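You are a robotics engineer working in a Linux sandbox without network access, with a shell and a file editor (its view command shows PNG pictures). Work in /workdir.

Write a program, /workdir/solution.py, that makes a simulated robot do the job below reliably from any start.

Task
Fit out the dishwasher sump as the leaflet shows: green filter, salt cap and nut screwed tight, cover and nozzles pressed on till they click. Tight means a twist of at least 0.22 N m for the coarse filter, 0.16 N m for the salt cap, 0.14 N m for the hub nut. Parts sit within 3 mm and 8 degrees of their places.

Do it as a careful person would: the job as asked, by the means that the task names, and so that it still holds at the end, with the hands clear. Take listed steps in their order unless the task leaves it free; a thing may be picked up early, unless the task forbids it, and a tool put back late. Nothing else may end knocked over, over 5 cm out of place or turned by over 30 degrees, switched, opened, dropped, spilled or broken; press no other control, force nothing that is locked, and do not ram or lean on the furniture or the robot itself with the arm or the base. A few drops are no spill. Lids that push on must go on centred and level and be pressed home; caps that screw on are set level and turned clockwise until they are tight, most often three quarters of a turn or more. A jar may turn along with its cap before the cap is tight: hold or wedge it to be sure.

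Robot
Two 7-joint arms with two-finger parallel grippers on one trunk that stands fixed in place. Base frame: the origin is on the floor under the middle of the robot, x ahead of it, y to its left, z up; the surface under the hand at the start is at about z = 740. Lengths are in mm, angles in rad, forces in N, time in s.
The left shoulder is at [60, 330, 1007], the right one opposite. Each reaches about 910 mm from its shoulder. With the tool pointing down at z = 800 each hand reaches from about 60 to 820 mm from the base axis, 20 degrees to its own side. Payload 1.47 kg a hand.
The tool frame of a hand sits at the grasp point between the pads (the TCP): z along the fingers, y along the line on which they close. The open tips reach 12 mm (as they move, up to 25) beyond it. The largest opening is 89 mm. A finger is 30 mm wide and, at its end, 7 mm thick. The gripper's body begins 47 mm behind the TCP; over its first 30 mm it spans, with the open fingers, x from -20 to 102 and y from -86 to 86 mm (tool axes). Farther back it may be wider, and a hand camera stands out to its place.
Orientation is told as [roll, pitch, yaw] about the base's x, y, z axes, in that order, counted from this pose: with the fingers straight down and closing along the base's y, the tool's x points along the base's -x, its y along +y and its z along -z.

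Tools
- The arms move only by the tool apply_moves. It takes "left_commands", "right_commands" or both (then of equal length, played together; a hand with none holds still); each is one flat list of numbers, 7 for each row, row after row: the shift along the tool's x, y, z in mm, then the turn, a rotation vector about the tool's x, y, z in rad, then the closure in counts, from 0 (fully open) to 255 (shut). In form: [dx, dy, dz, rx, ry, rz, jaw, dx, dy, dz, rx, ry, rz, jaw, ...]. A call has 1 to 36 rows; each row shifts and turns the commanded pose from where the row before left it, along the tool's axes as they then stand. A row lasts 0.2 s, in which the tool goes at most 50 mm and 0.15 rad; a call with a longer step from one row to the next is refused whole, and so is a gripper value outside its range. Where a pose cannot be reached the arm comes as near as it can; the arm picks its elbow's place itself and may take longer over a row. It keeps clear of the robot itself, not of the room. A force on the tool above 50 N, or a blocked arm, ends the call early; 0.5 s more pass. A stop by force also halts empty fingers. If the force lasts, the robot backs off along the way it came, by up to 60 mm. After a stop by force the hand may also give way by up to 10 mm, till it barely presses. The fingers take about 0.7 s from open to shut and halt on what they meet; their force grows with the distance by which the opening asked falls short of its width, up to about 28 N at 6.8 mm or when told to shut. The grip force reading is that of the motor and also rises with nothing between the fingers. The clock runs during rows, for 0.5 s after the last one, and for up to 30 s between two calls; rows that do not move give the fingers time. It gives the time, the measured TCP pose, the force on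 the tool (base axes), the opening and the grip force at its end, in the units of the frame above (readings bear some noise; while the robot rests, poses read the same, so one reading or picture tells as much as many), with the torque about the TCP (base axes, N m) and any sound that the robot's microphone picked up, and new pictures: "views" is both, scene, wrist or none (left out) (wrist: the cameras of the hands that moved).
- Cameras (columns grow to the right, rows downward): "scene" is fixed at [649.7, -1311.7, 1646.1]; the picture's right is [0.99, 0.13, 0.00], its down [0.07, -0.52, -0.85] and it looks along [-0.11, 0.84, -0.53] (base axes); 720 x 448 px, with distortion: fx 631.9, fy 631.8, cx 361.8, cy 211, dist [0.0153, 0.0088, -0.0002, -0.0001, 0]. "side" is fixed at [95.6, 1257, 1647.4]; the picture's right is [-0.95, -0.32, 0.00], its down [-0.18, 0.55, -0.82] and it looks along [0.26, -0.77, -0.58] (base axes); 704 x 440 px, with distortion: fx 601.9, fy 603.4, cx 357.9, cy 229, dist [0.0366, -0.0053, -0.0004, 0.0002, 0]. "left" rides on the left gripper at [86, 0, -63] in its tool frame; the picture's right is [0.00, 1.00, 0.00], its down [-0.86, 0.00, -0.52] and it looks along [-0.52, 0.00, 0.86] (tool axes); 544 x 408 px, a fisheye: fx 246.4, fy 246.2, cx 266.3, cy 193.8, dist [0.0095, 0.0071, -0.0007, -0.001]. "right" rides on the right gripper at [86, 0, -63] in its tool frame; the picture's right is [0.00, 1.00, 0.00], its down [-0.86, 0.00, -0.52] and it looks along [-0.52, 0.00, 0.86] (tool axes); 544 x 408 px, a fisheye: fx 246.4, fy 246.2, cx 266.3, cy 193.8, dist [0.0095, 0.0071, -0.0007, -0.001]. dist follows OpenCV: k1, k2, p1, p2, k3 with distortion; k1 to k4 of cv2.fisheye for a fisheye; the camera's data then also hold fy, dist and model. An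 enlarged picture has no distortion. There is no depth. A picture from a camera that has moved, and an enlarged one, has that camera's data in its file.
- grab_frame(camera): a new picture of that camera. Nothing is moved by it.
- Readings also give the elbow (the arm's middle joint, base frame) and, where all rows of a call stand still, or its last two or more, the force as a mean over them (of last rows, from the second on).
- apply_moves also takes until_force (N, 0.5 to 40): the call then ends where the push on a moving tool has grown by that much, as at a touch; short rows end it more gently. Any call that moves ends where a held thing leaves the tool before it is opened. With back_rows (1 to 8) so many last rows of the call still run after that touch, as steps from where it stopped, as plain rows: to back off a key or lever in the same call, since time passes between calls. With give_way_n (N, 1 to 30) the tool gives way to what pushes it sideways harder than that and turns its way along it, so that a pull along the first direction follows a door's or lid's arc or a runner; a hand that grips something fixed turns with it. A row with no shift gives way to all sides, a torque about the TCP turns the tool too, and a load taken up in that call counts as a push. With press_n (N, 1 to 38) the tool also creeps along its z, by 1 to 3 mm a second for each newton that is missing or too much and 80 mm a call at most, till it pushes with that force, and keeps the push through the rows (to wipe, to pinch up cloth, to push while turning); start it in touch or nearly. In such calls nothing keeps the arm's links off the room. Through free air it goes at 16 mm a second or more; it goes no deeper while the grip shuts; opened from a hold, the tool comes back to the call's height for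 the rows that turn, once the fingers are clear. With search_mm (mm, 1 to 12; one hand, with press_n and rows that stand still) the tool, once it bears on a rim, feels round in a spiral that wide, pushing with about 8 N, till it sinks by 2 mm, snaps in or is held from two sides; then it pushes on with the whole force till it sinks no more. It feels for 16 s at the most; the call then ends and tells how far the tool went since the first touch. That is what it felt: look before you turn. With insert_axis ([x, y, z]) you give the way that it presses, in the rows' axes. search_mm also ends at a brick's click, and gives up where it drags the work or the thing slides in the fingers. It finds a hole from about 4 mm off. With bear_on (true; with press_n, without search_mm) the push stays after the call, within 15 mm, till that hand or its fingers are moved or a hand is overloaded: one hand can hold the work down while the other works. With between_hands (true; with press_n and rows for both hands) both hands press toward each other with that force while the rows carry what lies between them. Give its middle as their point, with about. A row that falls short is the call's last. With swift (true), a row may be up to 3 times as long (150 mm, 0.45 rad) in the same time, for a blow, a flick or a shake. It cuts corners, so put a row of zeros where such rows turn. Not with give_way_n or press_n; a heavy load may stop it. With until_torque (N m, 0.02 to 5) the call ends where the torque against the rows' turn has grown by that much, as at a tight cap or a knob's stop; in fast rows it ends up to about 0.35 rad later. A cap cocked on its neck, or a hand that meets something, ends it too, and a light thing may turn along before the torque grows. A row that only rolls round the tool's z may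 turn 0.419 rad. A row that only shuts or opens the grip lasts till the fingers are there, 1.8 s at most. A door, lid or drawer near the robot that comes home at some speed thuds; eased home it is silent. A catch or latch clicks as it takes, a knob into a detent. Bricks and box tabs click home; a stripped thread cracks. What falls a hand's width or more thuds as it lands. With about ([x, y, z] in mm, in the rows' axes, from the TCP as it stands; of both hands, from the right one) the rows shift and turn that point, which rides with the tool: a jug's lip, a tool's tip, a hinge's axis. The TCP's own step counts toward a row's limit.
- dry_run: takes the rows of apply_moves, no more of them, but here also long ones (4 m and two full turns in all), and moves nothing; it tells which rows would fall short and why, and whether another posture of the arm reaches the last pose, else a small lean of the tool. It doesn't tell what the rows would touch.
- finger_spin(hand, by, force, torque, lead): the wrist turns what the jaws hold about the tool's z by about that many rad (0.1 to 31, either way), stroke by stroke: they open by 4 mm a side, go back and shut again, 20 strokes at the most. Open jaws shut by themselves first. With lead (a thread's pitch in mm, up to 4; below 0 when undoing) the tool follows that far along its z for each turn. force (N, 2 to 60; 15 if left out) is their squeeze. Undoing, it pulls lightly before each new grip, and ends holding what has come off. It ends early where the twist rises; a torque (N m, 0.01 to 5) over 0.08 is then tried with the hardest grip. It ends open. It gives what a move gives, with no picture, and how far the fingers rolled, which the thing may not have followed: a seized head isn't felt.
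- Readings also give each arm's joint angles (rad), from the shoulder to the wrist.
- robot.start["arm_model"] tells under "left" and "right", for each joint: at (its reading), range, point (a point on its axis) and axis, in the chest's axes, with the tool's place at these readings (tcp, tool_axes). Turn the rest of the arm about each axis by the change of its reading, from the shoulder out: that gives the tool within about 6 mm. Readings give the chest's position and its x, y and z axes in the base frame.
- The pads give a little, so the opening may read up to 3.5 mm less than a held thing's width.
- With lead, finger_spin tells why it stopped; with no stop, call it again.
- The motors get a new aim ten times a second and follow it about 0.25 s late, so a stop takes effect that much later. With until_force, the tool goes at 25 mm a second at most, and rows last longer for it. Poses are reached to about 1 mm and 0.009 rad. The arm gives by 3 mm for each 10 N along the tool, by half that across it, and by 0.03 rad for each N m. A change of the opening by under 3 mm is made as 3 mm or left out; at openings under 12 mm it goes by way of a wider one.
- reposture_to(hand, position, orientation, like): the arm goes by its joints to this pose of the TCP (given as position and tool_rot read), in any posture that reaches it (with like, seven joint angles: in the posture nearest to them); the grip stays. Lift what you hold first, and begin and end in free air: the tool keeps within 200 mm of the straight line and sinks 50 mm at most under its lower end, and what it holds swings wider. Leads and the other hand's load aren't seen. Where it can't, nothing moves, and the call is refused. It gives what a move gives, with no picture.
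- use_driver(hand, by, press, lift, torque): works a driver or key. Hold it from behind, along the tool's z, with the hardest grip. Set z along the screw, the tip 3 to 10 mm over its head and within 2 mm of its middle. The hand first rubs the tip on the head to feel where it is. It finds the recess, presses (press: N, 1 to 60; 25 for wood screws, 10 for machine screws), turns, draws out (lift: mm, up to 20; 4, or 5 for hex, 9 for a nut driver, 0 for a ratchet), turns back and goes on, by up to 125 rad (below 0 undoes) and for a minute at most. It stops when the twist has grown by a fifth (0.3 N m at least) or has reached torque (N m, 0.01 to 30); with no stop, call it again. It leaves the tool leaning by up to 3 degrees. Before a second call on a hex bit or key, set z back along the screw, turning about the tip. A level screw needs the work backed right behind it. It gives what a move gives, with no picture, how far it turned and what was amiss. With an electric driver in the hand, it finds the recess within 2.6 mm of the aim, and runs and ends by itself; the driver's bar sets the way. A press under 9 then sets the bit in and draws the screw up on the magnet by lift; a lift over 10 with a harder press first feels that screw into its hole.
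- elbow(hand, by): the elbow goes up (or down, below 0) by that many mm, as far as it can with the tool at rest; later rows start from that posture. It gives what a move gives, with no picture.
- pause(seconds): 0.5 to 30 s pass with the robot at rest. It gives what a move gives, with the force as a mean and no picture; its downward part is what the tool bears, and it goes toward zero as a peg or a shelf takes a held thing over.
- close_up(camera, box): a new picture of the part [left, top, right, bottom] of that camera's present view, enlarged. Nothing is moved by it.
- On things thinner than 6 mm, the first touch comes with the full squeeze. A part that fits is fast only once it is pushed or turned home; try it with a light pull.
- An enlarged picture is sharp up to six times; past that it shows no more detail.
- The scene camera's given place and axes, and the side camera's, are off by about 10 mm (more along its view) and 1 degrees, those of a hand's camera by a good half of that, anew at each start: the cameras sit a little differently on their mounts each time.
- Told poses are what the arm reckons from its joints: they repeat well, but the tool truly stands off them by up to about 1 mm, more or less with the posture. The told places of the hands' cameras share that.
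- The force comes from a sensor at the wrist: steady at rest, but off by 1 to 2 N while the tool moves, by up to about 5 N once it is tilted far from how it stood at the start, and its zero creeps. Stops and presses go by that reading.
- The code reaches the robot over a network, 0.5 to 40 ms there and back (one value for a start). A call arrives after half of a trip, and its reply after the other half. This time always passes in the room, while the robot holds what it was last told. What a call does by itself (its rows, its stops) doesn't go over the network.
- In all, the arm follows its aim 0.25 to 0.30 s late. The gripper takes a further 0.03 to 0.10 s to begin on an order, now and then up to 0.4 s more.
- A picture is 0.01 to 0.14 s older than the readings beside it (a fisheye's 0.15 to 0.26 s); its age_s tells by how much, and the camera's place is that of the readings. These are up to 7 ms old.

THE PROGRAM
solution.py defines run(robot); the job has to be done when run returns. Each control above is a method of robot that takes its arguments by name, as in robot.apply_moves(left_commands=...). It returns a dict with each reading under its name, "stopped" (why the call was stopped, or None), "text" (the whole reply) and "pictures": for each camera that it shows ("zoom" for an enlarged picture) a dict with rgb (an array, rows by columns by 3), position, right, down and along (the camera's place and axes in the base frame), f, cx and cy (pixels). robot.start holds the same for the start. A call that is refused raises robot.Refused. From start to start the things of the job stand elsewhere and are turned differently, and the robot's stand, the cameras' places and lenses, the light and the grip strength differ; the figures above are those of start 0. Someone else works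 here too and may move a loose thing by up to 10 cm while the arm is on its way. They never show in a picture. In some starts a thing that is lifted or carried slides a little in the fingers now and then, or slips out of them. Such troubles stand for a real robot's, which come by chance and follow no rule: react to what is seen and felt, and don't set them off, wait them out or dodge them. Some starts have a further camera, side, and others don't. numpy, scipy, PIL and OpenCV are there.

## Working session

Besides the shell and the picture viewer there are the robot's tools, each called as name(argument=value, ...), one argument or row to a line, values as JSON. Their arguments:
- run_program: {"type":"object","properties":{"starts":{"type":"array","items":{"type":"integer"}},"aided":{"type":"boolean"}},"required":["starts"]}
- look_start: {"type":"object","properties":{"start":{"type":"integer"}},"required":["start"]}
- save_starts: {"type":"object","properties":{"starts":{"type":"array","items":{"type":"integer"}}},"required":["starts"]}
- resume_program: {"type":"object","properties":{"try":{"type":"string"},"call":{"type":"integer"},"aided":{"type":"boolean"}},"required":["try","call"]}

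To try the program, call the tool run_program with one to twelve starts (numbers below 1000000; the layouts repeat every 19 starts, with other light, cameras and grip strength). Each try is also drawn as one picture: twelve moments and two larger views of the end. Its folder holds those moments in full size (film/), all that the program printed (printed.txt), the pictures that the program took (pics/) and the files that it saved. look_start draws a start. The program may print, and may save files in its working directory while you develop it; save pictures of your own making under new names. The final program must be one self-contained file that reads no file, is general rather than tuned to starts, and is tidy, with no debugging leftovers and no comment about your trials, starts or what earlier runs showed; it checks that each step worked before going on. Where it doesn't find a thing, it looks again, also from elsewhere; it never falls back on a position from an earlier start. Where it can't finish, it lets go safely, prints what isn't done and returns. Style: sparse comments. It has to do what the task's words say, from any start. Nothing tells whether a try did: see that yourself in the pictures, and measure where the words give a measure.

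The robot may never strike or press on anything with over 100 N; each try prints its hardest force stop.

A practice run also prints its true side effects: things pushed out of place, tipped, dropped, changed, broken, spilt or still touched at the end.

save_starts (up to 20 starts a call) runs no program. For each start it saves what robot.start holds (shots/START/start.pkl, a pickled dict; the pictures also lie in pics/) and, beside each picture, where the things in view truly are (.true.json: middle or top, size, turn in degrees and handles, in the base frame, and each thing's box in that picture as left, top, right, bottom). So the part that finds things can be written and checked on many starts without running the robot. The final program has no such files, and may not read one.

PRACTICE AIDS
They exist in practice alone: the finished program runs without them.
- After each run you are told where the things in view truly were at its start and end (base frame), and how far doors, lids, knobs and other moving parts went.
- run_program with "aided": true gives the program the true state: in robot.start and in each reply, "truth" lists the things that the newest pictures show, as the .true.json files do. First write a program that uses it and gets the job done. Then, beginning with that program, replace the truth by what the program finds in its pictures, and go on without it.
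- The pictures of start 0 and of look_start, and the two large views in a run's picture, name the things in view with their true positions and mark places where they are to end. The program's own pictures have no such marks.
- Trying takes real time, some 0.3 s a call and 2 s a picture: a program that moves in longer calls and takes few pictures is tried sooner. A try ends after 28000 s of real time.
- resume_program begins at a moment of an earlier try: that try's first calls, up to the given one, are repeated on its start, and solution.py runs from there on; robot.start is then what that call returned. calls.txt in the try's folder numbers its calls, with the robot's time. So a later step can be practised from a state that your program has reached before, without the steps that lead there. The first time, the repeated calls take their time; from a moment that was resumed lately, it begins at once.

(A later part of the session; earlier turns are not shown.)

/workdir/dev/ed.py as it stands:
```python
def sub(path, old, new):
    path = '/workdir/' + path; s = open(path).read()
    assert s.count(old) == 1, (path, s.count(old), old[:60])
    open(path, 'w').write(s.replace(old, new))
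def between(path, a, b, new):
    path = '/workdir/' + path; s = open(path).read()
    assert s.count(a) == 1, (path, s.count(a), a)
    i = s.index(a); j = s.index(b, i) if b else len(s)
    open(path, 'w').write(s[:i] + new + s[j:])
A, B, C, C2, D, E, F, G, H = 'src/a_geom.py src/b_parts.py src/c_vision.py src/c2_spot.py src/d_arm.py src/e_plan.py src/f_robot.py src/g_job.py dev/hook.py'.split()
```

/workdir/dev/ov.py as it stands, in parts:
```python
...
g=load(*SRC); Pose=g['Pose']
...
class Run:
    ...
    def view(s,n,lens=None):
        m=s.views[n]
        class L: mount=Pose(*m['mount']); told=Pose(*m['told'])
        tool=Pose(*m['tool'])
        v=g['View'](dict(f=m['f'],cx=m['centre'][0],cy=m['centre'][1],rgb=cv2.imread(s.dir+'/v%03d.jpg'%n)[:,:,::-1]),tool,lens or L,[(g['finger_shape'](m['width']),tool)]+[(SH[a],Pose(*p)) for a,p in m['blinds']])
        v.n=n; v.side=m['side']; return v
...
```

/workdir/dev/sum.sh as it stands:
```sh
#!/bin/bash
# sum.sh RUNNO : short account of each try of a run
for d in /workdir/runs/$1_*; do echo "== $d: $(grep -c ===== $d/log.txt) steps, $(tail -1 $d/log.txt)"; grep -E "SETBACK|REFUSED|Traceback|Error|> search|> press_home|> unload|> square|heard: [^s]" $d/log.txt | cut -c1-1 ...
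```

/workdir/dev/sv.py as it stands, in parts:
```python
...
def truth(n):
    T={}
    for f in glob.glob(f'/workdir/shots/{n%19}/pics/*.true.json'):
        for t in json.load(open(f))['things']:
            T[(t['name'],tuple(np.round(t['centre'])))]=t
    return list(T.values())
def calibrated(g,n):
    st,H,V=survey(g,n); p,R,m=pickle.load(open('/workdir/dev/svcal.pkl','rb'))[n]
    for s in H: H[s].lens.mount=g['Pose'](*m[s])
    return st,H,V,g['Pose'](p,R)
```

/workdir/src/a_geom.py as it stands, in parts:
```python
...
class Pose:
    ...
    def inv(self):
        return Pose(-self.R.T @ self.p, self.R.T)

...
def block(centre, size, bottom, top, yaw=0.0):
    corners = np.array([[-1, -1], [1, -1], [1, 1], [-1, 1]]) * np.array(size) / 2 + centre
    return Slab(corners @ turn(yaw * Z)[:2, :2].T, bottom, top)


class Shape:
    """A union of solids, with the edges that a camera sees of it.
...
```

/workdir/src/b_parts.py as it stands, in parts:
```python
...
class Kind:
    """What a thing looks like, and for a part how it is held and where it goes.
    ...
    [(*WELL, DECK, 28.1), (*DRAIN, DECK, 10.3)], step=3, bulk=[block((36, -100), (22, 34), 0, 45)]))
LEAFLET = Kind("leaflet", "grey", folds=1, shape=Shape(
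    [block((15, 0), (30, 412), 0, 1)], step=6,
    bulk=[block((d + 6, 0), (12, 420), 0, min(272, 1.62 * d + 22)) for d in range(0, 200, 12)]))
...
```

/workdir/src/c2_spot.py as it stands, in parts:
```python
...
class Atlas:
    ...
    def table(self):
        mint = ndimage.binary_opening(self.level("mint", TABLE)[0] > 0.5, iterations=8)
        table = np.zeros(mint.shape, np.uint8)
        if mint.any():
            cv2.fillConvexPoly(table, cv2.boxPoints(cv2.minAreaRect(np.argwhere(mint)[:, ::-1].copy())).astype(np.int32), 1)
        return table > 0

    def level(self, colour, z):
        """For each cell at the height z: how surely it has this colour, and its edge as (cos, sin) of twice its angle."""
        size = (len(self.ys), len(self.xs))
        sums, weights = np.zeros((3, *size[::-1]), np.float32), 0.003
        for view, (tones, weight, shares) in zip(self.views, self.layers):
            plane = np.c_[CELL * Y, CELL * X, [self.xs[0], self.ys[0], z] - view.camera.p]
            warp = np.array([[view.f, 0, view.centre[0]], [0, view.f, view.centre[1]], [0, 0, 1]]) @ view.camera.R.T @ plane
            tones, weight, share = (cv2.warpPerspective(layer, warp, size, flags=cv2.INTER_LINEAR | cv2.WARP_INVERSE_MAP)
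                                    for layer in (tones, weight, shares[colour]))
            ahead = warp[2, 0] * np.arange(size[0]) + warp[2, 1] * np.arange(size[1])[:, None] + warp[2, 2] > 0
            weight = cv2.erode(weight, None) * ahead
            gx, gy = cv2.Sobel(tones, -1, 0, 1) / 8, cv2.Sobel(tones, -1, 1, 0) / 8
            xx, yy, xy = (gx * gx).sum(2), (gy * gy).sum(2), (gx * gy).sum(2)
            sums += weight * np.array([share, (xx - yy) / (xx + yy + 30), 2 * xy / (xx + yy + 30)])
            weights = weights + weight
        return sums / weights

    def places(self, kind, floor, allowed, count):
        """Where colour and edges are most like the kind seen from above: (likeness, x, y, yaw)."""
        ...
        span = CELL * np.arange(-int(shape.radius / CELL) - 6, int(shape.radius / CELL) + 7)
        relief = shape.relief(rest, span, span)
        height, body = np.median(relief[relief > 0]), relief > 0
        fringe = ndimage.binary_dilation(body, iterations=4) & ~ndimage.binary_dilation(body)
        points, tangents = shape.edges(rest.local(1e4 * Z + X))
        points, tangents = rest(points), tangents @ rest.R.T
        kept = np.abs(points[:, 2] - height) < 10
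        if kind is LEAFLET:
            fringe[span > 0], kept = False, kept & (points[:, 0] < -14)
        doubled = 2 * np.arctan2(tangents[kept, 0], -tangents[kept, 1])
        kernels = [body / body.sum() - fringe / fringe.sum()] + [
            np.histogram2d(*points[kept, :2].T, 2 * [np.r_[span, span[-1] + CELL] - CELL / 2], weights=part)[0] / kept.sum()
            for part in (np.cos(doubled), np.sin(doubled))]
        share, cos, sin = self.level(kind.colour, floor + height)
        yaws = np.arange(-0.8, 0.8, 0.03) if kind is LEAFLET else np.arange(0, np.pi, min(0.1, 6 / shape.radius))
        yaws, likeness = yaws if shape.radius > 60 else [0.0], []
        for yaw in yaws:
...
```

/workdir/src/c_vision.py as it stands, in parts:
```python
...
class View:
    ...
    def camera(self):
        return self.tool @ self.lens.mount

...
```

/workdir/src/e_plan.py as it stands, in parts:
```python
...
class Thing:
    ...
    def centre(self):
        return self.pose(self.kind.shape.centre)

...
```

```bash
cd /workdir; dev/sum.sh 043 10; grep -E "sink|=====" runs/043_start39/log.txt | awk '{$2=""; printf "%s |", $0} END {print ""}' | sed -E 's/ +/ /g; s/cpu [0-9]+//g; s/=====/\n/g; s/felt \[[^]]*\]//g; s/sink//g'
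```

```text
== /workdir/runs/043_start39: 16 steps, 1268 1561.1 END cpu 128
 191  275.1   ! SETBACK in insert the impeller slipped from the fingers
 199  287.3 > search impeller
 425  560.3 > search fine filter
1242 1521.6 > square 0.012
== /workdir/runs/043_start40: 0 steps,  324  437.1 END cpu 48
 102  127.8   ! SETBACK in calibrate the left camera did not make out the sump
 209  275.0   ! SETBACK in calibrate the left camera did not make out the sump
== /workdir/runs/043_start41: 11 steps,  922 1294.1 END cpu 146
 315  424.5 > press_home pump cover
 811 1070.5   ! SETBACK in detour no way was found to take the teal nozzle
 833 1112.3   ! SETBACK in detour no way was found to take the teal nozzle
== /workdir/runs/043_start42: 6 steps,  900 1302.0 END cpu 145
 262  341.6 > press_home pump cover
 429  559.2   ! SETBACK in pick the fine filter is no longer where it was
 449  598.5 > search fine filter
 542  741.3   ! SETBACK in search the fine filter was not found
 548  753.1 > search fine filter
 645  899.2   ! SETBACK in search the fine filter was not found
 847 1213.6   ! SETBACK in insert the fine filter can't be fitted with this grip
 848 1215.2 > unload left
 893 1290.6   ! SETBACK in pick the fine filter has moved in the fingers
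 894 1292.9 > unload left
123 
 check valve  |164  5 N: at -0.3  |172 
 impeller  |239  5 N: at -0.1  |248 
 pump cover  |284  21 N: at -2.0  CLICK |293 
 salt cap  |325  5 N: at +0.3  |380 
 sieve plate  |410  5 N: at -0.5  |419 
 fine filter  |478  5 N: at +1.2  |489 
 coarse filter  |533  5 N: at +3.0  |569 
 bearing ring  |610  5 N: at +0.2  |619 
 spray arm  |660  5 N: at -0.2  |669 
 hub nut  |700  5 N: at +0.2  |767 
 teal nozzle  |828  2.5 N: at -2.7  |843  8 N: at +3.2  |845  18 N: at -0.9  CLICK |858 
 teal nozzle  |920  2.5 N: at -1.7  |936  8 N: at +3.0  |937  18 N: at -0.7  CLICK |947 
 teal nozzle  |1011  2.5 N: at -3.5  |1027  8 N: at +2.6  |1029  18 N: at -1.7  CLICK |1040 
 teal nozzle  |1081  2.5 N: at -4.6  |1095  8 N: at +2.8  |1096  18 N: at -0.7  CLICK |1110 
 orange nozzle  |1151  2.5 N: at -4.4  |1164  8 N: at +2.3  |1166  18 N: at -2.2  CLICK |1176 
 orange nozzle  |1214  2.5 N: at -6.4  |1229  8 N: at +1.4  |1232  18 N: at -2.9  CLICK |
```

View /workdir/runs/043_start39/film.png

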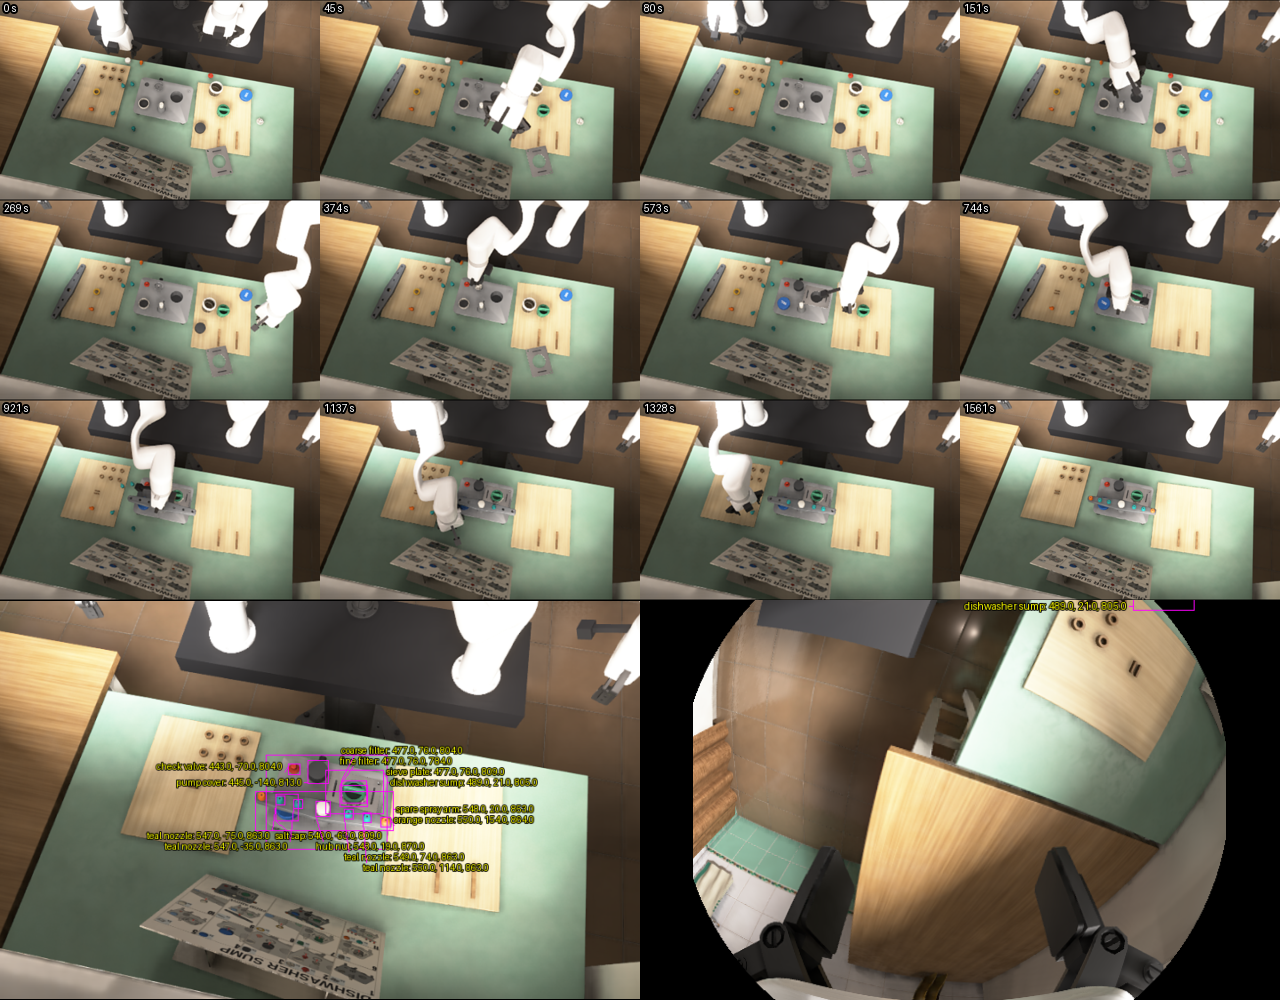

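```bash
cd /workdir; grep -E "fit#" runs/043_start40/log.txt | head -12 | cut -c1-200; for s in 39 41 42; do grep "calibrate sump" runs/043_start$s/log.txt | awk '{printf "%s ", $14}'; done; ./py dev/ov.py 043_start40 /tmp/o.png -c 3 -s 420 4
```

```text
  80   87.9     fit#0 spot sump v [7, 16, 6] score 1.10 [517.94  64.33 746.77] tilt 1.8>180 yaw -94.6 moved [-0.94 -1.66  6.72] [   2.85   -0.04 -178.82]
  80   87.9     fit#1 spot sump v [8, 3] score 0.94 [829.93 148.21 737.06] tilt 0.8>159 yaw 90.7 moved [ 2.81  0.63 -2.94] [-0.27 -0.71 -0.43]
  80   87.9     fit#2 spot sump v [17, 8] score 0.94 [830.43 -24.58 734.8 ] tilt 1.9>-139 yaw 87.8 moved [ 2.19 -0.55 -5.25] [ 1.23 -1.43  1.2 ]
 102  127.8     fit#3 calibrate sump v [18, 19, 20, 21, 22, 23] score 0.41 [517.55  67.96 738.02] tilt 0.4>-79 yaw -94.1 moved [-0.28  3.05 -1.99] [0.37 0.07 0.49]
 102  127.8     fit#4 calibrate sump v [18, 19, 20, 21, 22, 23] score 0.15 [516.61  69.55 738.93] tilt 0.4>-96 yaw -91.7 moved [-1.12  1.48  0.92] [ 0.07 -0.14  2.37]
 188  232.4     fit#5 spot sump v [31, 40, 30] score 0.82 [516.2   65.92 741.59] tilt 1.2>106 yaw -94.9 moved [-2.35 -0.22  1.57] [   0.53   -1.85 -179.2 ]
 188  232.4     fit#6 spot sump v [32, 27] score 0.94 [830.57 148.34 735.8 ] tilt 0.3>-108 yaw 89.7 moved [ 2.43 -0.12 -4.2 ] [ 0.29 -0.09  0.84]
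 188  232.4     fit#7 spot sump v [41, 32] score 0.94 [830.66 -25.04 734.62] tilt 1.9>-144 yaw 88.1 moved [ 2.25 -0.77 -5.42] [ 1.08 -1.54  1.57]
 209  275.0     fit#8 calibrate sump v [42, 43, 44, 45, 46, 47] score 0.41 [830.6  -25.31 741.87] tilt 0.0>93 yaw 89.3 moved [-0.06 -0.23  1.87] [-0.03 -0.    1.2 ]
 209  275.0     fit#9 calibrate sump v [42, 43, 44, 45, 46, 47] score 0.12 [830.78 -25.29 741.04] tilt 0.1>1 yaw 90.2 moved [ 0.33 -0.02 -0.83] [0.03 0.09 0.9 ]
 299  390.1     fit#10 spot sump v [55, 64, 54] score 0.99 [517.74  64.44 747.33] tilt 1.2>157 yaw -94.7 moved [-1.97 -0.85  7.31] [   1.68   -0.72 -178.97]
 299  390.1     fit#11 spot sump v [56, 51] score 0.81 [807.1  134.66 738.84] tilt 1.8>76 yaw 81.0 moved [ 1.81 -0.55 -1.21] [-1.76  0.47  1.31]
0.74 0.61 0.57 0.65 0.75 0.67 0.61 0.67 0.54 0.39 0.59 0.66 
```

View /tmp/o.png

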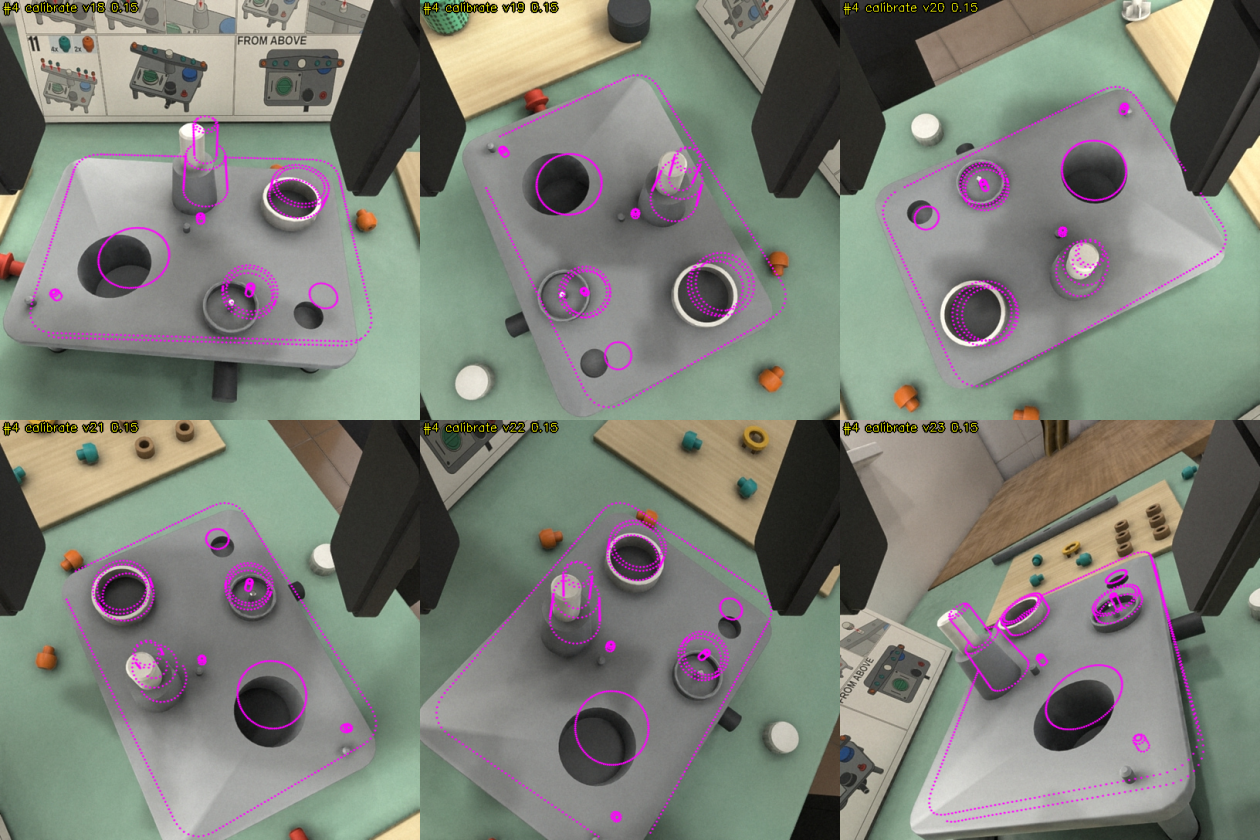

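```bash
cd /workdir; cat dev/sv.py; cat > dev/cal.py <<'EOF'
from ov import *
import time
fit,doubt,SUMP,turn,Z,FINE=g['fit'],g['doubt'],g['SUMP'],g['turn'],g['Z'],g['FINE']
sets=[]
for name in ('041_start0','043_start39','043_start40','043_start41','043_start42'):
    r=Run(name)
    for f in [f for f in r.fits if f['by']=='calibrate'][0:4:2][:1 if '40' in name else 2]: sets.append((name,r,f))
def calib(views,lens,pose,wide):
    level=doubt((30,30,5),(0.003,0.003,0.2))
    pose,_=fit(SUMP.shape,pose,views,wide,level,None,lens)
    return fit(SUMP.shape,pose,views,(4,3,3,2,2,1.5,1,.7,.5,.4,.4),level,Pose(pose.p,turn(pose.yaw*Z)),lens)
if __name__=='__main__':
  rng=np.random.default_rng(0)
  for name,r,f in sets:
    out=[]
    for k in range(5):
        class L: pass
        L.told=Pose(*r.views[f['views'][0]]['told'])
        if k: L.told=true@Pose(rng.normal(0,7,3),turn(rng.normal(0,.015,3)))
        L.mount=L.told
        vs=[r.view(n,L) for n in f['views']]
        p=Pose(*f['start'])+(rng.normal(0,6,3)*[1,1,0] if k else 0*Z)
        pose,a=calib(vs,L,p,(14,14,12,12,10,10,8,8,6,6,5))
        if not k:
            true=L.mount; d=L.told.inv()@L.mount; print(name,vs[0].side,'mount off',d.p.round(1),np.degrees(g['turn_of'](d.R)).round(2),'sump',pose.p.round(1),end=' ')
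        out.append(round(a,2))
    print(out)
EOF
time ./py dev/cal.py
```

```text
from off import *
def survey(g,n):
    st,out=pickle.load(open(glob.glob(f'/workdir/runs/03[789]_start{n}/survey.pkl')[0],'rb'))
    class Rb: start=st
    H={s:g['Hand'](Rb,s,dict(st)) for s in ('left','right')}; views=[]
    for side,p,w,pic in out:
        L=H[side].lens; tool=g['Pose'](p,g['axes_of'](pic)@L.told.R.T)
        v=g['View'](pic,tool,L,[(g['finger_shape'](w),tool)]); v.side=side; views.append(v)
    return st,H,views
def truth(n):
    T={}
    for f in glob.glob(f'/workdir/shots/{n%19}/pics/*.true.json'):
        for t in json.load(open(f))['things']:
            T[(t['name'],tuple(np.round(t['centre'])))]=t
    return list(T.values())
def calibrated(g,n):
    st,H,V=survey(g,n); p,R,m=pickle.load(open('/workdir/dev/svcal.pkl','rb'))[n]
    for s in H: H[s].lens.mount=g['Pose'](*m[s])
    return st,H,V,g['Pose'](p,R)
041_start0 left mount off [ 1.  -1.2 -0.8] [0.68 0.08 0.25] sump [527.9 111.  738.9] [0.59, 0.59, 0.59, 0.59, 0.59]
041_start0 right mount off [ 0.9 -0.7  3.2] [-0.35  0.26  0.1 ] sump [527.  110.1 740. ] [0.68, 0.68, 0.68, 0.68, 0.68]
043_start39 left mount off [-1.9  1.6  5.3] [-0.42  0.33  0.56] sump [501.2  21.1 740.3] [0.61, 0.61, 0.61, 0.61, 0.61]
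043_start39 right mount off [ 4.1 -2.1  7.2] [-0.33  0.47  0.  ] sump [500.9  20.3 740.2] [0.65, 0.65, 0.65, 0.65, 0.65]
043_start40 left mount off [-5.6  5.4  7.2] [-0.41 -0.25 -0.13] sump [513.7  74.6 740.4] [0.65, 0.65, 0.65, 0.65, 0.65]
043_start41 left mount off [ -0.2   3.2 -10.4] [-0.01  0.59  0.61] sump [492.4  79.8 739.9] [0.67, 0.67, 0.17, 0.67, 0.67]
043_start41 right mount off [-0.5  3.7  1.1] [-0.73  0.43 -0.05] sump [492.2  79.9 739.1] [0.67, 0.67, 0.67, 0.67, 0.67]
043_start42 left mount off [ -6.4  -3.9 -14. ] [ 0.37  0.12 -0.24] sump [648.  -98.9 740.3] [0.68, 0.68, 0.68, 0.68, 0.68]
043_start42 right mount off [ -3.9   2.  -13.3] [-0.79  0.08 -0.1 ] sump [647.2 -99.6 740.4] [0.66, 0.66, 0.66, 0.66, 0.66]
real	0m30.140s
user	0m29.620s
sys	0m0.149s
```

```bash
cd /workdir; cat > dev/fx.py <<'EOF'
from ov import *
import sv, sys
fit,doubt,SUMP,LEAF,turn,Z=g['fit'],g['doubt'],g['SUMP'],g['LEAFLET'],g['turn'],g['Z']
rng=np.random.default_rng(1)
def cases():
    for n in (39,40,41,42):
        r=Run('043_start%d'%n); yield n,[r.view(k) for k in range(18)]
    for n in range(19,38,2):
        st,H,V,_=sv.calibrated(g,n)
        for h in H.values(): h.lens.mount=h.lens.mount@Pose(rng.normal(0,(5,5,9)),turn(rng.normal(0,.012,3)))
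        yield n,V
for n,V in cases():
    A=g['Atlas'](V); tab=A.table(); al=g['ndimage'].binary_erosion(tab,iterations=28)
    T=[t for t in sv.truth(n) if 'sump' in t['name']][0]['centre']; row=[]
    for lk,x,y,yaw in A.places(SUMP,740,al,3):
        vs=g['facing'](V,np.array([x,y,740]),1)
        rs=[fit(SUMP.shape,p,vs,(10,8,6,5,4,3,2,1.5,1),doubt((30,30,8),(.01,.01,.3))) for p in g['rest_poses'](SUMP,x,y,yaw,740,[0])]
        row.append('d%3.0f lk %.2f fit %.2f/%.2f'%(np.hypot(x-T[0],y-T[1]),lk,*sorted([r[1] for r in rs])[::-1]))
    print(n,' | '.join(row),'| leaf',[(round(p[0],2),int(p[1]),int(p[2])) for p in A.places(LEAF,740,al,2)])
EOF
time ./py dev/fx.py
```

```text
39 d 18 lk 0.99 fit 0.83/0.23 | d479 lk 0.47 fit 0.23/0.21 | d327 lk 0.40 fit 0.23/0.19 | leaf [(0.94, 748, -8), (0.71, 730, -174)]
40 d 17 lk 1.06 fit 0.80/0.24 | d332 lk 0.41 fit 0.46/0.40 | d339 lk 0.36 fit 0.51/0.39 | leaf [(1.19, 756, 60), (0.76, 758, 226)]
41 d 17 lk 0.97 fit 0.85/0.22 | d121 lk 0.34 fit 0.17/0.13 | d458 lk 0.31 fit 0.23/0.22 | leaf [(1.06, 708, 44), (0.82, 440, -404)]
42 d 14 lk 1.13 fit 0.80/0.22 | d283 lk 0.37 fit 0.21/0.15 | d359 lk 0.33 fit 0.20/0.18 | leaf [(0.88, 850, -44), (0.71, 478, -422)]
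19 d 24 lk 0.81 fit 0.69/0.23 | d304 lk 0.65 fit 0.32/0.31 | d307 lk 0.53 fit 0.27/0.22 | leaf [(1.35, 764, 76), (0.92, 728, -86)]
21 d  9 lk 0.87 fit 0.66/0.25 | d305 lk 0.57 fit 0.47/0.38 | d546 lk 0.43 fit 0.18/0.18 | leaf [(1.25, 750, 64), (0.79, 752, -102)]
23 d 18 lk 1.13 fit 0.66/0.25 | d478 lk 0.37 fit 0.21/0.15 | d187 lk 0.36 fit 0.11/0.09 | leaf [(0.91, 834, -50), (0.76, 434, 164)]
25 d 21 lk 1.35 fit 0.69/0.18 | d301 lk 0.48 fit 0.30/0.28 | d479 lk 0.37 fit 0.18/0.17 | leaf [(1.18, 642, 38), (0.77, 640, 204)]
27 d 23 lk 0.87 fit 0.72/0.31 | d303 lk 0.42 fit 0.34/0.24 | d503 lk 0.39 fit 0.33/0.24 | leaf [(0.75, 712, 24), (0.54, 700, -142)]
29 d 16 lk 0.91 fit 0.63/0.19 | d305 lk 0.40 fit 0.17/0.16 | d518 lk 0.38 fit 0.19/0.19 | leaf [(1.11, 702, -80), (0.7, 692, 86)]
31 d 15 lk 0.93 fit 0.70/0.32 | d270 lk 0.73 fit 0.38/0.33 | d273 lk 0.54 fit 0.23/0.20 | leaf [(1.35, 732, 12), (0.84, 720, -154)]
33 d 10 lk 0.87 fit 0.76/0.26 | d529 lk 0.38 fit 0.16/0.16 | d342 lk 0.36 fit 0.26/0.20 | leaf [(0.83, 746, 100), (0.61, 782, -62)]
35 d 19 lk 0.83 fit 0.56/0.21 | d270 lk 0.48 fit 0.33/0.28 | d243 lk 0.42 fit 0.40/0.36 | leaf [(1.25, 790, -108), (0.81, 788, -274)]
37 d 21 lk 0.90 fit 0.55/0.12 | d239 lk 0.48 fit 0.18/0.18 | d573 lk 0.41 fit 0.15/0.11 | leaf [(1.45, 776, -78), (0.86, 768, -244)]
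real	2m14.197s
user	2m11.784s
sys	0m3.588s
```

```bash
cd /workdir; python3 - <<'EOF'
s=open('dev/fx.py').read()
i=s.index('for n,V in cases():')
open('/tmp/b.py','w').write(s[:i].replace('range(19,38,2)','range(20,38,2)')+'''for n,V in cases():
    A=g['Atlas'](V); tab=A.table(); al=g['ndimage'].binary_erosion(tab,iterations=28)
    wood=g['ndimage'].uniform_filter(A.level('wood',748)[0],50)
    print(n,[(round(p[0],2),int(p[1]),int(p[2]),'w%.2f'%wood[int(p[1]-120)//2,int(p[2]+800)//2]) for p in A.places(LEAF,740,al,5)])
''')
EOF
time ./py /tmp/b.py; awk '$1>=405 && $1<=455' runs/043_start42/log.txt | grep -v "      \. " | cut -c1-200; awk '$1>=419 && $1<=445' runs/043_start39/log.txt | grep -v "      \. " | cut -c1-200
```

```text
39 [(0.94, 748, -8, 'w0.30'), (0.71, 730, -174, 'w0.27'), (0.66, 348, -228, 'w0.58'), (0.66, 374, 218, 'w0.53'), (0.58, 350, -394, 'w0.31')]
40 [(1.19, 756, 60, 'w0.27'), (0.76, 758, 226, 'w0.28'), (0.74, 756, -106, 'w0.22'), (0.54, 368, -330, 'w0.61'), (0.53, 694, -274, 'w0.37')]
41 [(1.06, 708, 44, 'w0.35'), (0.82, 440, -404, 'w0.16'), (0.67, 734, -120, 'w0.36'), (0.64, 682, 208, 'w0.45'), (0.55, 310, -174, 'w0.58')]
42 [(0.88, 850, -44, 'w0.18'), (0.71, 478, -422, 'w0.55'), (0.67, 870, -216, 'w0.17'), (0.57, 828, 132, 'w0.31'), (0.57, 442, 210, 'w0.59')]
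20 [(1.05, 764, 4, 'w0.22'), (0.7, 790, 168, 'w0.28'), (0.68, 738, -160, 'w0.23'), (0.58, 358, -318, 'w0.51'), (0.46, 678, -318, 'w0.28')]
22 [(1.13, 700, 42, 'w0.13'), (0.78, 458, -420, 'w0.09'), (0.74, 720, -122, 'w0.11'), (0.64, 676, 206, 'w0.45'), (0.53, 306, -186, 'w0.60')]
24 [(1.13, 644, -114, 'w0.23'), (0.75, 616, -278, 'w0.21'), (0.65, 672, 50, 'w0.30'), (0.51, 332, -34, 'w0.02'), (0.48, 244, 124, 'w0.21')]
26 [(1.3, 800, -8, 'w0.20'), (0.82, 514, -20, 'w0.03'), (0.78, 806, -174, 'w0.21'), (0.74, 510, 146, 'w0.03'), (0.71, 796, 158, 'w0.34')]
28 [(1.02, 722, 50, 'w0.10'), (0.77, 706, -116, 'w0.26'), (0.7, 742, 214, 'w0.25'), (0.6, 470, 222, 'w0.04'), (0.59, 674, 650, 'w0.04')]
30 [(0.83, 766, -76, 'w0.28'), (0.59, 752, -244, 'w0.20'), (0.56, 354, 184, 'w0.16'), (0.54, 370, -500, 'w0.48'), (0.51, 470, -170, 'w0.03')]
32 [(0.79, 846, -8, 'w0.42'), (0.55, 454, -256, 'w0.65'), (0.55, 842, -174, 'w0.37'), (0.53, 480, 298, 'w0.33'), (0.47, 488, 464, 'w0.40')]
34 [(0.88, 600, -316, 'w0.41'), (0.78, 716, 144, 'w0.41'), (0.75, 482, -434, 'w0.03'), (0.63, 444, 146, 'w0.05'), (0.53, 356, 508, 'w0.54')]
36 [(1.29, 796, -86, 'w0.16'), (0.81, 782, -252, 'w0.13'), (0.66, 808, 80, 'w0.33'), (0.56, 500, -118, 'w0.03'), (0.54, 412, 164, 'w0.50')]
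 408  534.0     sink 5 N: at -0.1 felt [-1.   0.8  5.7] 
 413  538.5 > inspect sieve plate 2.7
 417  542.4     fit#77 sight_sump sump v [72] score 0.53 [647.52 -98.14 738.89] tilt 0.2>143 yaw 176.8 moved [-0.19  0.42 -0.17] [-0.14 -0.18 -0.15]
 418  542.4     fit#78 inspect sieve plate v [73] score 0.74 [703.55 -75.26 798.78] tilt 0.8>169 yaw 177.0 moved [-0.39  0.98 -0.11] [-0.15 -0.79  0.17]
 418  542.4 ===== fine filter cpu 72
 418  542.4 > study left fine filter
 424  549.5     fit#79 study fine filter v [74, 75] score 0.59 [571.58 345.09 748.4 ] tilt 0.3>-175 yaw 179.4 moved [-1.46 -0.23  2.93] [ 0.37 -0.83 -0.  ]
 424  549.5     fit#80 study fine filter v [74, 75] score 0.59 [571.58 345.09 748.4 ] tilt 0.3>-175 yaw 179.4 moved [-1.46 -0.23  2.93] [ 0.37 -0.83 -0.  ]
 424  549.5     fit#81 settle fine filter v [74, 75] score 0.43 [571.45 345.24 748.23] tilt 0.3>175 yaw 177.9 moved [-0.14  0.17  0.23] [-0.02 -0.33 -1.54]
 424  549.5 < study True cpu 1.0
 424  549.5 > settings  fine filter
 424  549.5 < settings  cpu 2.6
 424  549.5 > pick fine filter <left cost 4.9 [561.16 340.07 824.28] tilt 11.7>-153 yaw -152.1 w 55+14 q [ 0.02  0.22 -0.02  2.28 -0.2   0.47  0.65]>
 429  559.2     fit#82 pick fine filter v [76] score 0.28 [572.37 344.7  748.52] tilt 0.6>145 yaw 177.8 moved [ 0.83 -0.37  0.29] [-0.31 -0.16 -0.08]
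 429  559.2   ! SETBACK in pick the fine filter is no longer where it was
 429  559.2 > withdraw 
 430  560.6 > regain 
 439  578.6     fit#83 regain sump v [77, 78] score 0.60 [648.83 -99.74 739.98] tilt 0.1>78 yaw 177.2 moved [ 1.36 -1.4   1.09] [-0.13  0.03  0.41]
 439  578.6 > study left fine filter
 449  598.5     fit#84 study fine filter v [79, 80] score 0.44 [572.54 347.47 748.66] tilt 2.1>-104 yaw 177.8 moved [0.98 1.14 0.41] [ 2.09 -0.2   0.  ]
 449  598.5     fit#85 study fine filter v [79, 80] score 0.44 [572.54 347.47 748.66] tilt 2.1>-104 yaw 177.8 moved [0.98 1.14 0.41] [ 2.09 -0.2   0.  ]
 449  598.5 < study False cpu 1.2
 449  598.5 > search fine filter
 455  606.4     fit#86 spot fine filter v [82, 81] score 0.81 [570.97 345.92 748.79] tilt 1.6>-20 yaw -88.8 moved [-2.23 -0.39  0.78] [ -0.73   1.64 -88.76]
 455  606.4     fit#87 spot fine filter v [82, 81] score 0.05 [698.97 503.7  744.12] tilt 3.9>-28 yaw -8.5 moved [-1.19  4.74  4.05] [ 1.56  3.62 -8.51]
 455  606.4     fit#88 spot fine filter v [81] score 0.01 [571.6  246.96 766.7 ] tilt 74.2>-141 yaw -138.3 moved [ 1.06 -5.08 -3.17] [  88.17   30.23 -115.9 ]
 455  606.4 > study left fine filter
 419  552.0     fit#84 inspect sieve plate v [79] score 0.77 [477.52  77.1  799.85] tilt 0.3>-11 yaw -91.6 moved [0.32 0.43 0.36] [0.06 0.29 0.15]
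 419  552.0 ===== fine filter cpu 75
 419  552.0 > study left fine filter
 425  560.3     fit#85 study fine filter v [80, 81] score 0.08 [387.7  246.49 751.78] tilt 15.5>9 yaw 4.5 moved [ 0.86 -0.87  2.53] [ -23.6    -2.47 -173.78]
 425  560.3     fit#86 study fine filter v [80, 81] score 0.08 [392.59 280.95 775.28] tilt 85.9>-83 yaw -141.3 moved [ 1.22  2.56 -0.75] [ 73.18 -58.5   71.06]
 425  560.3 < study False cpu 1.1
 425  560.3 > search fine filter
 431  566.9     fit#87 spot fine filter v [83, 82] score 0.87 [481.57 227.94 747.61] tilt 0.7>-65 yaw -5.1 moved [-0.25  1.6  -0.39] [ 0.63  0.33 -5.15]
 431  566.9 > study left fine filter
 437  573.8     fit#88 study fine filter v [84, 85] score 0.79 [480.64 226.71 746.94] tilt 0.7>17 yaw 0.0 moved [-0.74 -0.79 -0.68] [-0.81  0.36  5.15]
 437  573.8     fit#89 study fine filter v [84, 85] score 0.79 [480.61 226.67 746.96] tilt 0.8>19 yaw -9.9 moved [-0.74 -0.81 -0.66] [-0.94  0.43 -4.76]
 437  573.8     fit#90 settle fine filter v [84, 85] score 0.59 [480.7  226.78 746.94] tilt 0.6>13 yaw -1.7 moved [ 0.02  0.03 -1.06] [-0.14  0.59 -1.68]
 437  573.8 < study True cpu 1.1
 437  573.8 > settings  fine filter
 437  573.8 < settings  cpu 0.7
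 437  573.8 > pick fine filter <left cost 0.1 [481.46 226.95 820.49] tilt 0.6>13 yaw 103.3 w 55+14 q [ 0.15  0.13  0.08  2.36 -0.01  0.67 -1.09]>
 442  580.9     fit#91 pick fine filter v [86] score 0.68 [480.46 226.07 747.12] tilt 0.6>10 yaw -1.5 moved [-0.26 -0.72  0.19] [ 0.04 -0.03  0.18]
real	2m9.629s
user	1m23.068s
sys	0m4.079s
```

```bash
cd /workdir; cat > /tmp/c.py <<'EOF'
from ov import *
import sv
for n in range(19):
    T=[t for t in sv.truth(n) if 'leaflet' in t['name'] or 'sump' in t['name']]
    print(n,[(t['name'][:4],[int(v) for v in t['centre']],int(t.get('yaw',t.get('turn',0)))) for t in T])
ims=[]
for n in (34,22):
    st,H,V,_=sv.calibrated(g,n); A=g['Atlas'](V)
    tex=0;W=.003;col=0
    size=(len(A.ys),len(A.xs))
    for view,(tones,weight,shares) in zip(A.views,A.layers):
        plane=np.c_[2*g['Y'],2*g['X'],[A.xs[0],A.ys[0],741]-view.camera.p]
        warp=np.array([[view.f,0,view.centre[0]],[0,view.f,view.centre[1]],[0,0,1]])@view.camera.R.T@plane
        t,w=(cv2.warpPerspective(l,warp,size,flags=cv2.INTER_LINEAR|cv2.WARP_INVERSE_MAP) for l in (view.rgb.astype(np.float32),weight))
        col=col+t*w[...,None];W=W+w
    ims.append((col/W[...,None])[::-1,::-1,::-1].astype(np.uint8))
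cv2.imwrite('/tmp/o.png',np.vstack(ims))
EOF
./py /tmp/c.py
```

```text
0 [('dish', [515, 110, 805], -90)]
1 [('dish', [488, 20, 805], -91)]
2 [('dish', [502, 75, 805], -95)]
3 [('dish', [480, 80, 805], -89)]
4 [('dish', [648, -87, 805], 177)]
5 [('dish', [399, -78, 805], -90)]
6 [('dish', [440, -11, 805], 85)]
7 [('dish', [606, 50, 805], 91)]
8 [('dish', [470, 61, 805], -30)]
9 [('dish', [527, 148, 805], -91)]
10 [('dish', [475, -26, 805], -5)]
11 [('dish', [537, -77, 805], -87)]
12 [('dish', [515, 10, 805], -90)]
13 [('dish', [600, -16, 805], 14)]
14 [('dish', [464, 68, 805], -123)]
15 [('dish', [515, 110, 805], -90)]
16 [('dish', [589, -73, 805], -112)]
17 [('dish', [560, -29, 805], -91)]
18 [('dish', [598, -8, 805], 89)]
```

View /tmp/o.png

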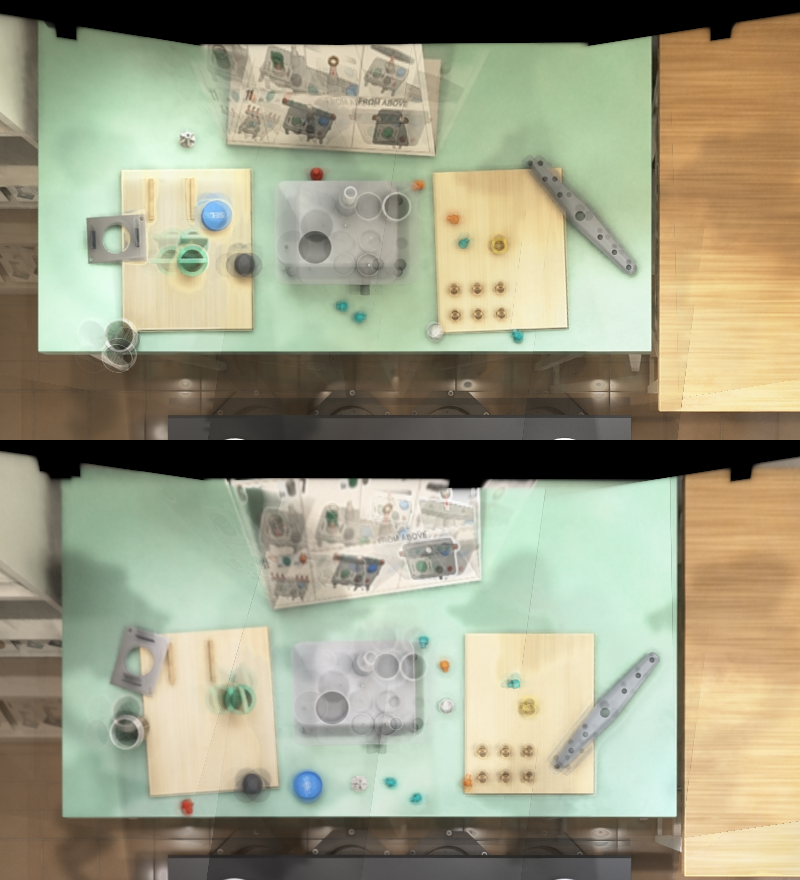

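```bash
cd /workdir; ./py - <<'EOF'
from ed import *
sub(C2, '''            tones, weight, share = (cv2.warpPerspective(layer, warp, size, flags=cv2.INTER_LINEAR | cv2.WARP_INVERSE_MAP)
                                    for layer in (tones, weight, shares[colour]))
''', '''            tones, weight, share = (cv2.warpPerspective(layer, warp, size, flags=cv2.INTER_LINEAR | cv2.WARP_INVERSE_MAP)
                                    for layer in (tones, weight, shares.get(colour, weight)))
''')
sub(C2, '''            sums += weight * np.array([share,''', '''            if colour == "print":
                share = 2 * (xx + yy) / (xx + yy + 30)
            sums += weight * np.array([share,''')
sub(B, '''Kind("leaflet", "grey", folds=1, shape=Shape(
    [block((15, 0), (30, 412), 0, 1)], step=6,''', '''Kind("leaflet", "print", folds=1, shape=Shape(
    [block((50, 0), (100, 412), 0, 1)], step=6,''')
sub(C2, "fringe[span > 0], kept = False, kept & (points[:, 0] < -14)", "fringe[span > -30], kept = False, kept & (points[:, 0] < -49)")
EOF
python3 - <<'EOF'
s=open('/workdir/dev/fx.py').read()
i=s.index('for n,V in cases():')
open('/tmp/b.py','w').write(s[:i].replace('range(19,38,2)','range(19+int(sys.argv[1]),38,2)').replace('(39,40,41,42)','(39,40,41,42)[int(sys.argv[1])::2]')+'''for n,V in cases():
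    A=g['Atlas'](V); tab=A.table(); al=g['ndimage'].binary_erosion(tab,iterations=28)
    print(n,[(round(p[0],2),int(p[1]),int(p[2]),int(np.degrees(p[3]))) for p in A.places(LEAF,740,al,4)])
''')
EOF
(./py /tmp/b.py 0 > /tmp/b0.txt & ./py /tmp/b.py 1 > /tmp/b1.txt; wait); cat /tmp/b0.txt /tmp/b1.txt | sort -n
```

```text
19 [(0.93, 794, 96, -9), (0.64, 442, 52, -18), (0.62, 392, -212, 0), (0.59, 750, -68, -8)]
20 [(0.84, 794, 18, -6), (0.65, 406, 246, 5), (0.62, 386, -252, -1), (0.6, 764, -150, -6)]
21 [(0.88, 772, 86, 0), (0.61, 414, -112, -8), (0.57, 774, -84, 0), (0.56, 400, -282, -2)]
22 [(0.93, 732, 46, 7), (0.68, 328, -300, 0), (0.6, 438, 174, -9), (0.59, 710, 216, 7)]
23 [(0.74, 478, -452, -1), (0.68, 842, -26, -1), (0.55, 512, -190, -18), (0.52, 476, -24, 31)]
24 [(0.89, 670, -118, -9), (0.74, 264, -456, -1), (0.69, 238, 312, 0), (0.64, 270, 76, -1)]
25 [(0.88, 648, 54, 0), (0.84, 284, -256, -6), (0.65, 318, -72, -20), (0.58, 666, -116, 5)]
26 [(0.89, 822, -22, 0), (0.79, 474, -226, 0), (0.62, 622, 440, -45), (0.61, 500, -34, -11)]
27 [(0.74, 736, 70, -2), (0.58, 328, -310, -1), (0.55, 738, -100, -2), (0.45, 310, 452, -13)]
28 [(0.89, 746, 90, -2), (0.63, 722, -78, -1), (0.57, 424, -40, -18), (0.55, 354, 408, 14)]
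29 [(0.8, 738, -94, 4), (0.75, 344, -406, 0), (0.61, 702, 72, 2), (0.54, 326, -186, 9)]
30 [(0.79, 392, -380, 0), (0.66, 346, 328, 0), (0.63, 768, -66, -2), (0.59, 402, -210, -6)]
31 [(0.95, 746, 44, -4), (0.73, 382, -358, -4), (0.63, 746, -126, 0), (0.58, 762, 214, -6)]
32 [(0.73, 854, 10, -2), (0.52, 482, -232, -1), (0.49, 556, 550, -32), (0.47, 848, -160, -1)]
33 [(0.73, 752, 118, 5), (0.56, 376, -68, 0), (0.54, 650, 304, 24), (0.52, 378, -242, 2)]
34 [(0.79, 726, 158, -4), (0.61, 476, 442, -13), (0.56, 532, -372, -45), (0.55, 736, 328, -2)]
35 [(0.83, 812, -80, -4), (0.63, 476, -242, -18), (0.62, 384, 328, 0), (0.59, 810, -250, 2)]
36 [(0.81, 804, -78, -2), (0.68, 444, -328, 2), (0.62, 430, 186, 0), (0.59, 476, 20, 17)]
37 [(0.83, 790, -92, 0), (0.66, 434, -312, 0), (0.6, 424, 342, -1), (0.59, 786, 78, 4)]
39 [(0.84, 780, -22, -8), (0.79, 348, 320, 0), (0.74, 380, -240, -1), (0.64, 392, -66, -4)]
40 [(1.01, 784, 48, -1), (0.7, 402, -220, -2), (0.67, 788, 218, -1), (0.54, 348, 410, -20)]
41 [(1.01, 738, 42, 9), (0.75, 334, -312, -1), (0.62, 712, 210, 9), (0.61, 328, -112, 4)]
42 [(0.76, 506, -468, -1), (0.69, 844, -2, -4), (0.59, 512, -298, -8), (0.47, 598, 220, 43)]
```

```bash
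cd /workdir; ./py - <<'EOF'
from ed import *
sub(C2, "shares.get(colour, weight)", 'shares.get(colour, shares["mint"])')
sub(C2, "share = 2 * (xx + yy) / (xx + yy + 30)", "share = (1 - share) * (0.6 + (xx + yy) / (xx + yy + 30))")
EOF
(./py /tmp/b.py 0 > /tmp/b0.txt & ./py /tmp/b.py 1 > /tmp/b1.txt; wait); cat /tmp/b0.txt /tmp/b1.txt | sort -n
```

```text
19 [(1.5, 792, 78, -9), (0.95, 764, -90, -9), (0.91, 828, 244, -9), (0.81, 412, -188, -4)]
20 [(1.37, 790, -22, -6), (1.02, 418, 228, 4), (0.93, 390, -244, -1), (0.86, 768, -192, -8)]
21 [(1.51, 786, 66, 0), (0.94, 784, 236, 0), (0.88, 788, -104, 0), (0.84, 406, -206, -1)]
22 [(1.43, 732, 52, 7), (1.01, 338, -276, 0), (0.87, 758, -116, 9), (0.86, 708, 224, 7)]
23 [(1.21, 868, -46, 4), (0.99, 484, -456, -1), (0.92, 492, -286, -2), (0.78, 436, 164, 0)]
24 [(1.53, 678, -120, -9), (0.96, 276, -448, 0), (0.89, 708, 50, -9), (0.88, 648, -292, -9)]
25 [(1.55, 678, 38, 2), (0.99, 296, -250, 0), (0.98, 672, 208, 2), (0.94, 684, -132, 2)]
26 [(1.51, 836, -8, 2), (0.9, 438, -336, 0), (0.9, 830, 162, 2), (0.87, 484, 426, -6)]
27 [(1.14, 744, 28, -2), (0.82, 340, -322, 0), (0.71, 736, -142, -2), (0.68, 760, 198, -6)]
28 [(1.29, 752, 46, -2), (0.91, 388, 496, -2), (0.87, 776, 214, -2), (0.86, 402, -136, 0)]
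29 [(1.37, 736, -64, 4), (0.84, 724, 106, 4), (0.83, 748, -234, 4), (0.65, 324, 230, -2)]
30 [(1.14, 802, -70, -4), (1.01, 400, -360, 0), (0.82, 404, -530, 2), (0.73, 788, -240, -4)]
31 [(1.49, 764, 24, -2), (1.0, 392, -282, -2), (0.97, 756, -146, -2), (0.86, 374, 364, -1)]
32 [(1.0, 872, -14, -1), (0.95, 488, -222, -1), (0.85, 488, -392, 0), (0.61, 870, -184, -1)]
33 [(1.29, 780, 106, 12), (0.85, 388, 328, 4), (0.85, 384, -192, 0), (0.76, 816, -60, 12)]
34 [(1.33, 744, 142, -2), (0.81, 752, 312, -2), (0.81, 738, -28, -1), (0.76, 388, -252, 4)]
35 [(1.42, 824, -112, -1), (0.89, 828, 58, -1), (0.82, 822, -282, -1), (0.82, 418, 240, -1)]
36 [(1.37, 830, -84, -4), (1.05, 454, -300, 2), (0.97, 448, 172, 4), (0.81, 820, -254, -2)]
37 [(1.45, 812, -52, -2), (0.94, 430, 272, -1), (0.92, 804, -222, -2), (0.86, 440, -362, 0)]
39 [(1.49, 784, -8, -6), (1.17, 382, -230, 0), (1.16, 404, 222, 2), (0.97, 764, -182, -6)]
40 [(1.68, 790, 60, 0), (1.1, 406, -212, -1), (1.04, 794, 230, -1), (0.97, 790, -110, 0)]
41 [(1.68, 742, 52, 9), (1.11, 342, -314, 0), (1.03, 716, 220, 9), (1.0, 770, -120, 9)]
42 [(1.18, 514, -386, -1), (0.86, 480, 232, -9), (0.84, 534, -210, -9), (0.84, 872, 4, 4)]
```

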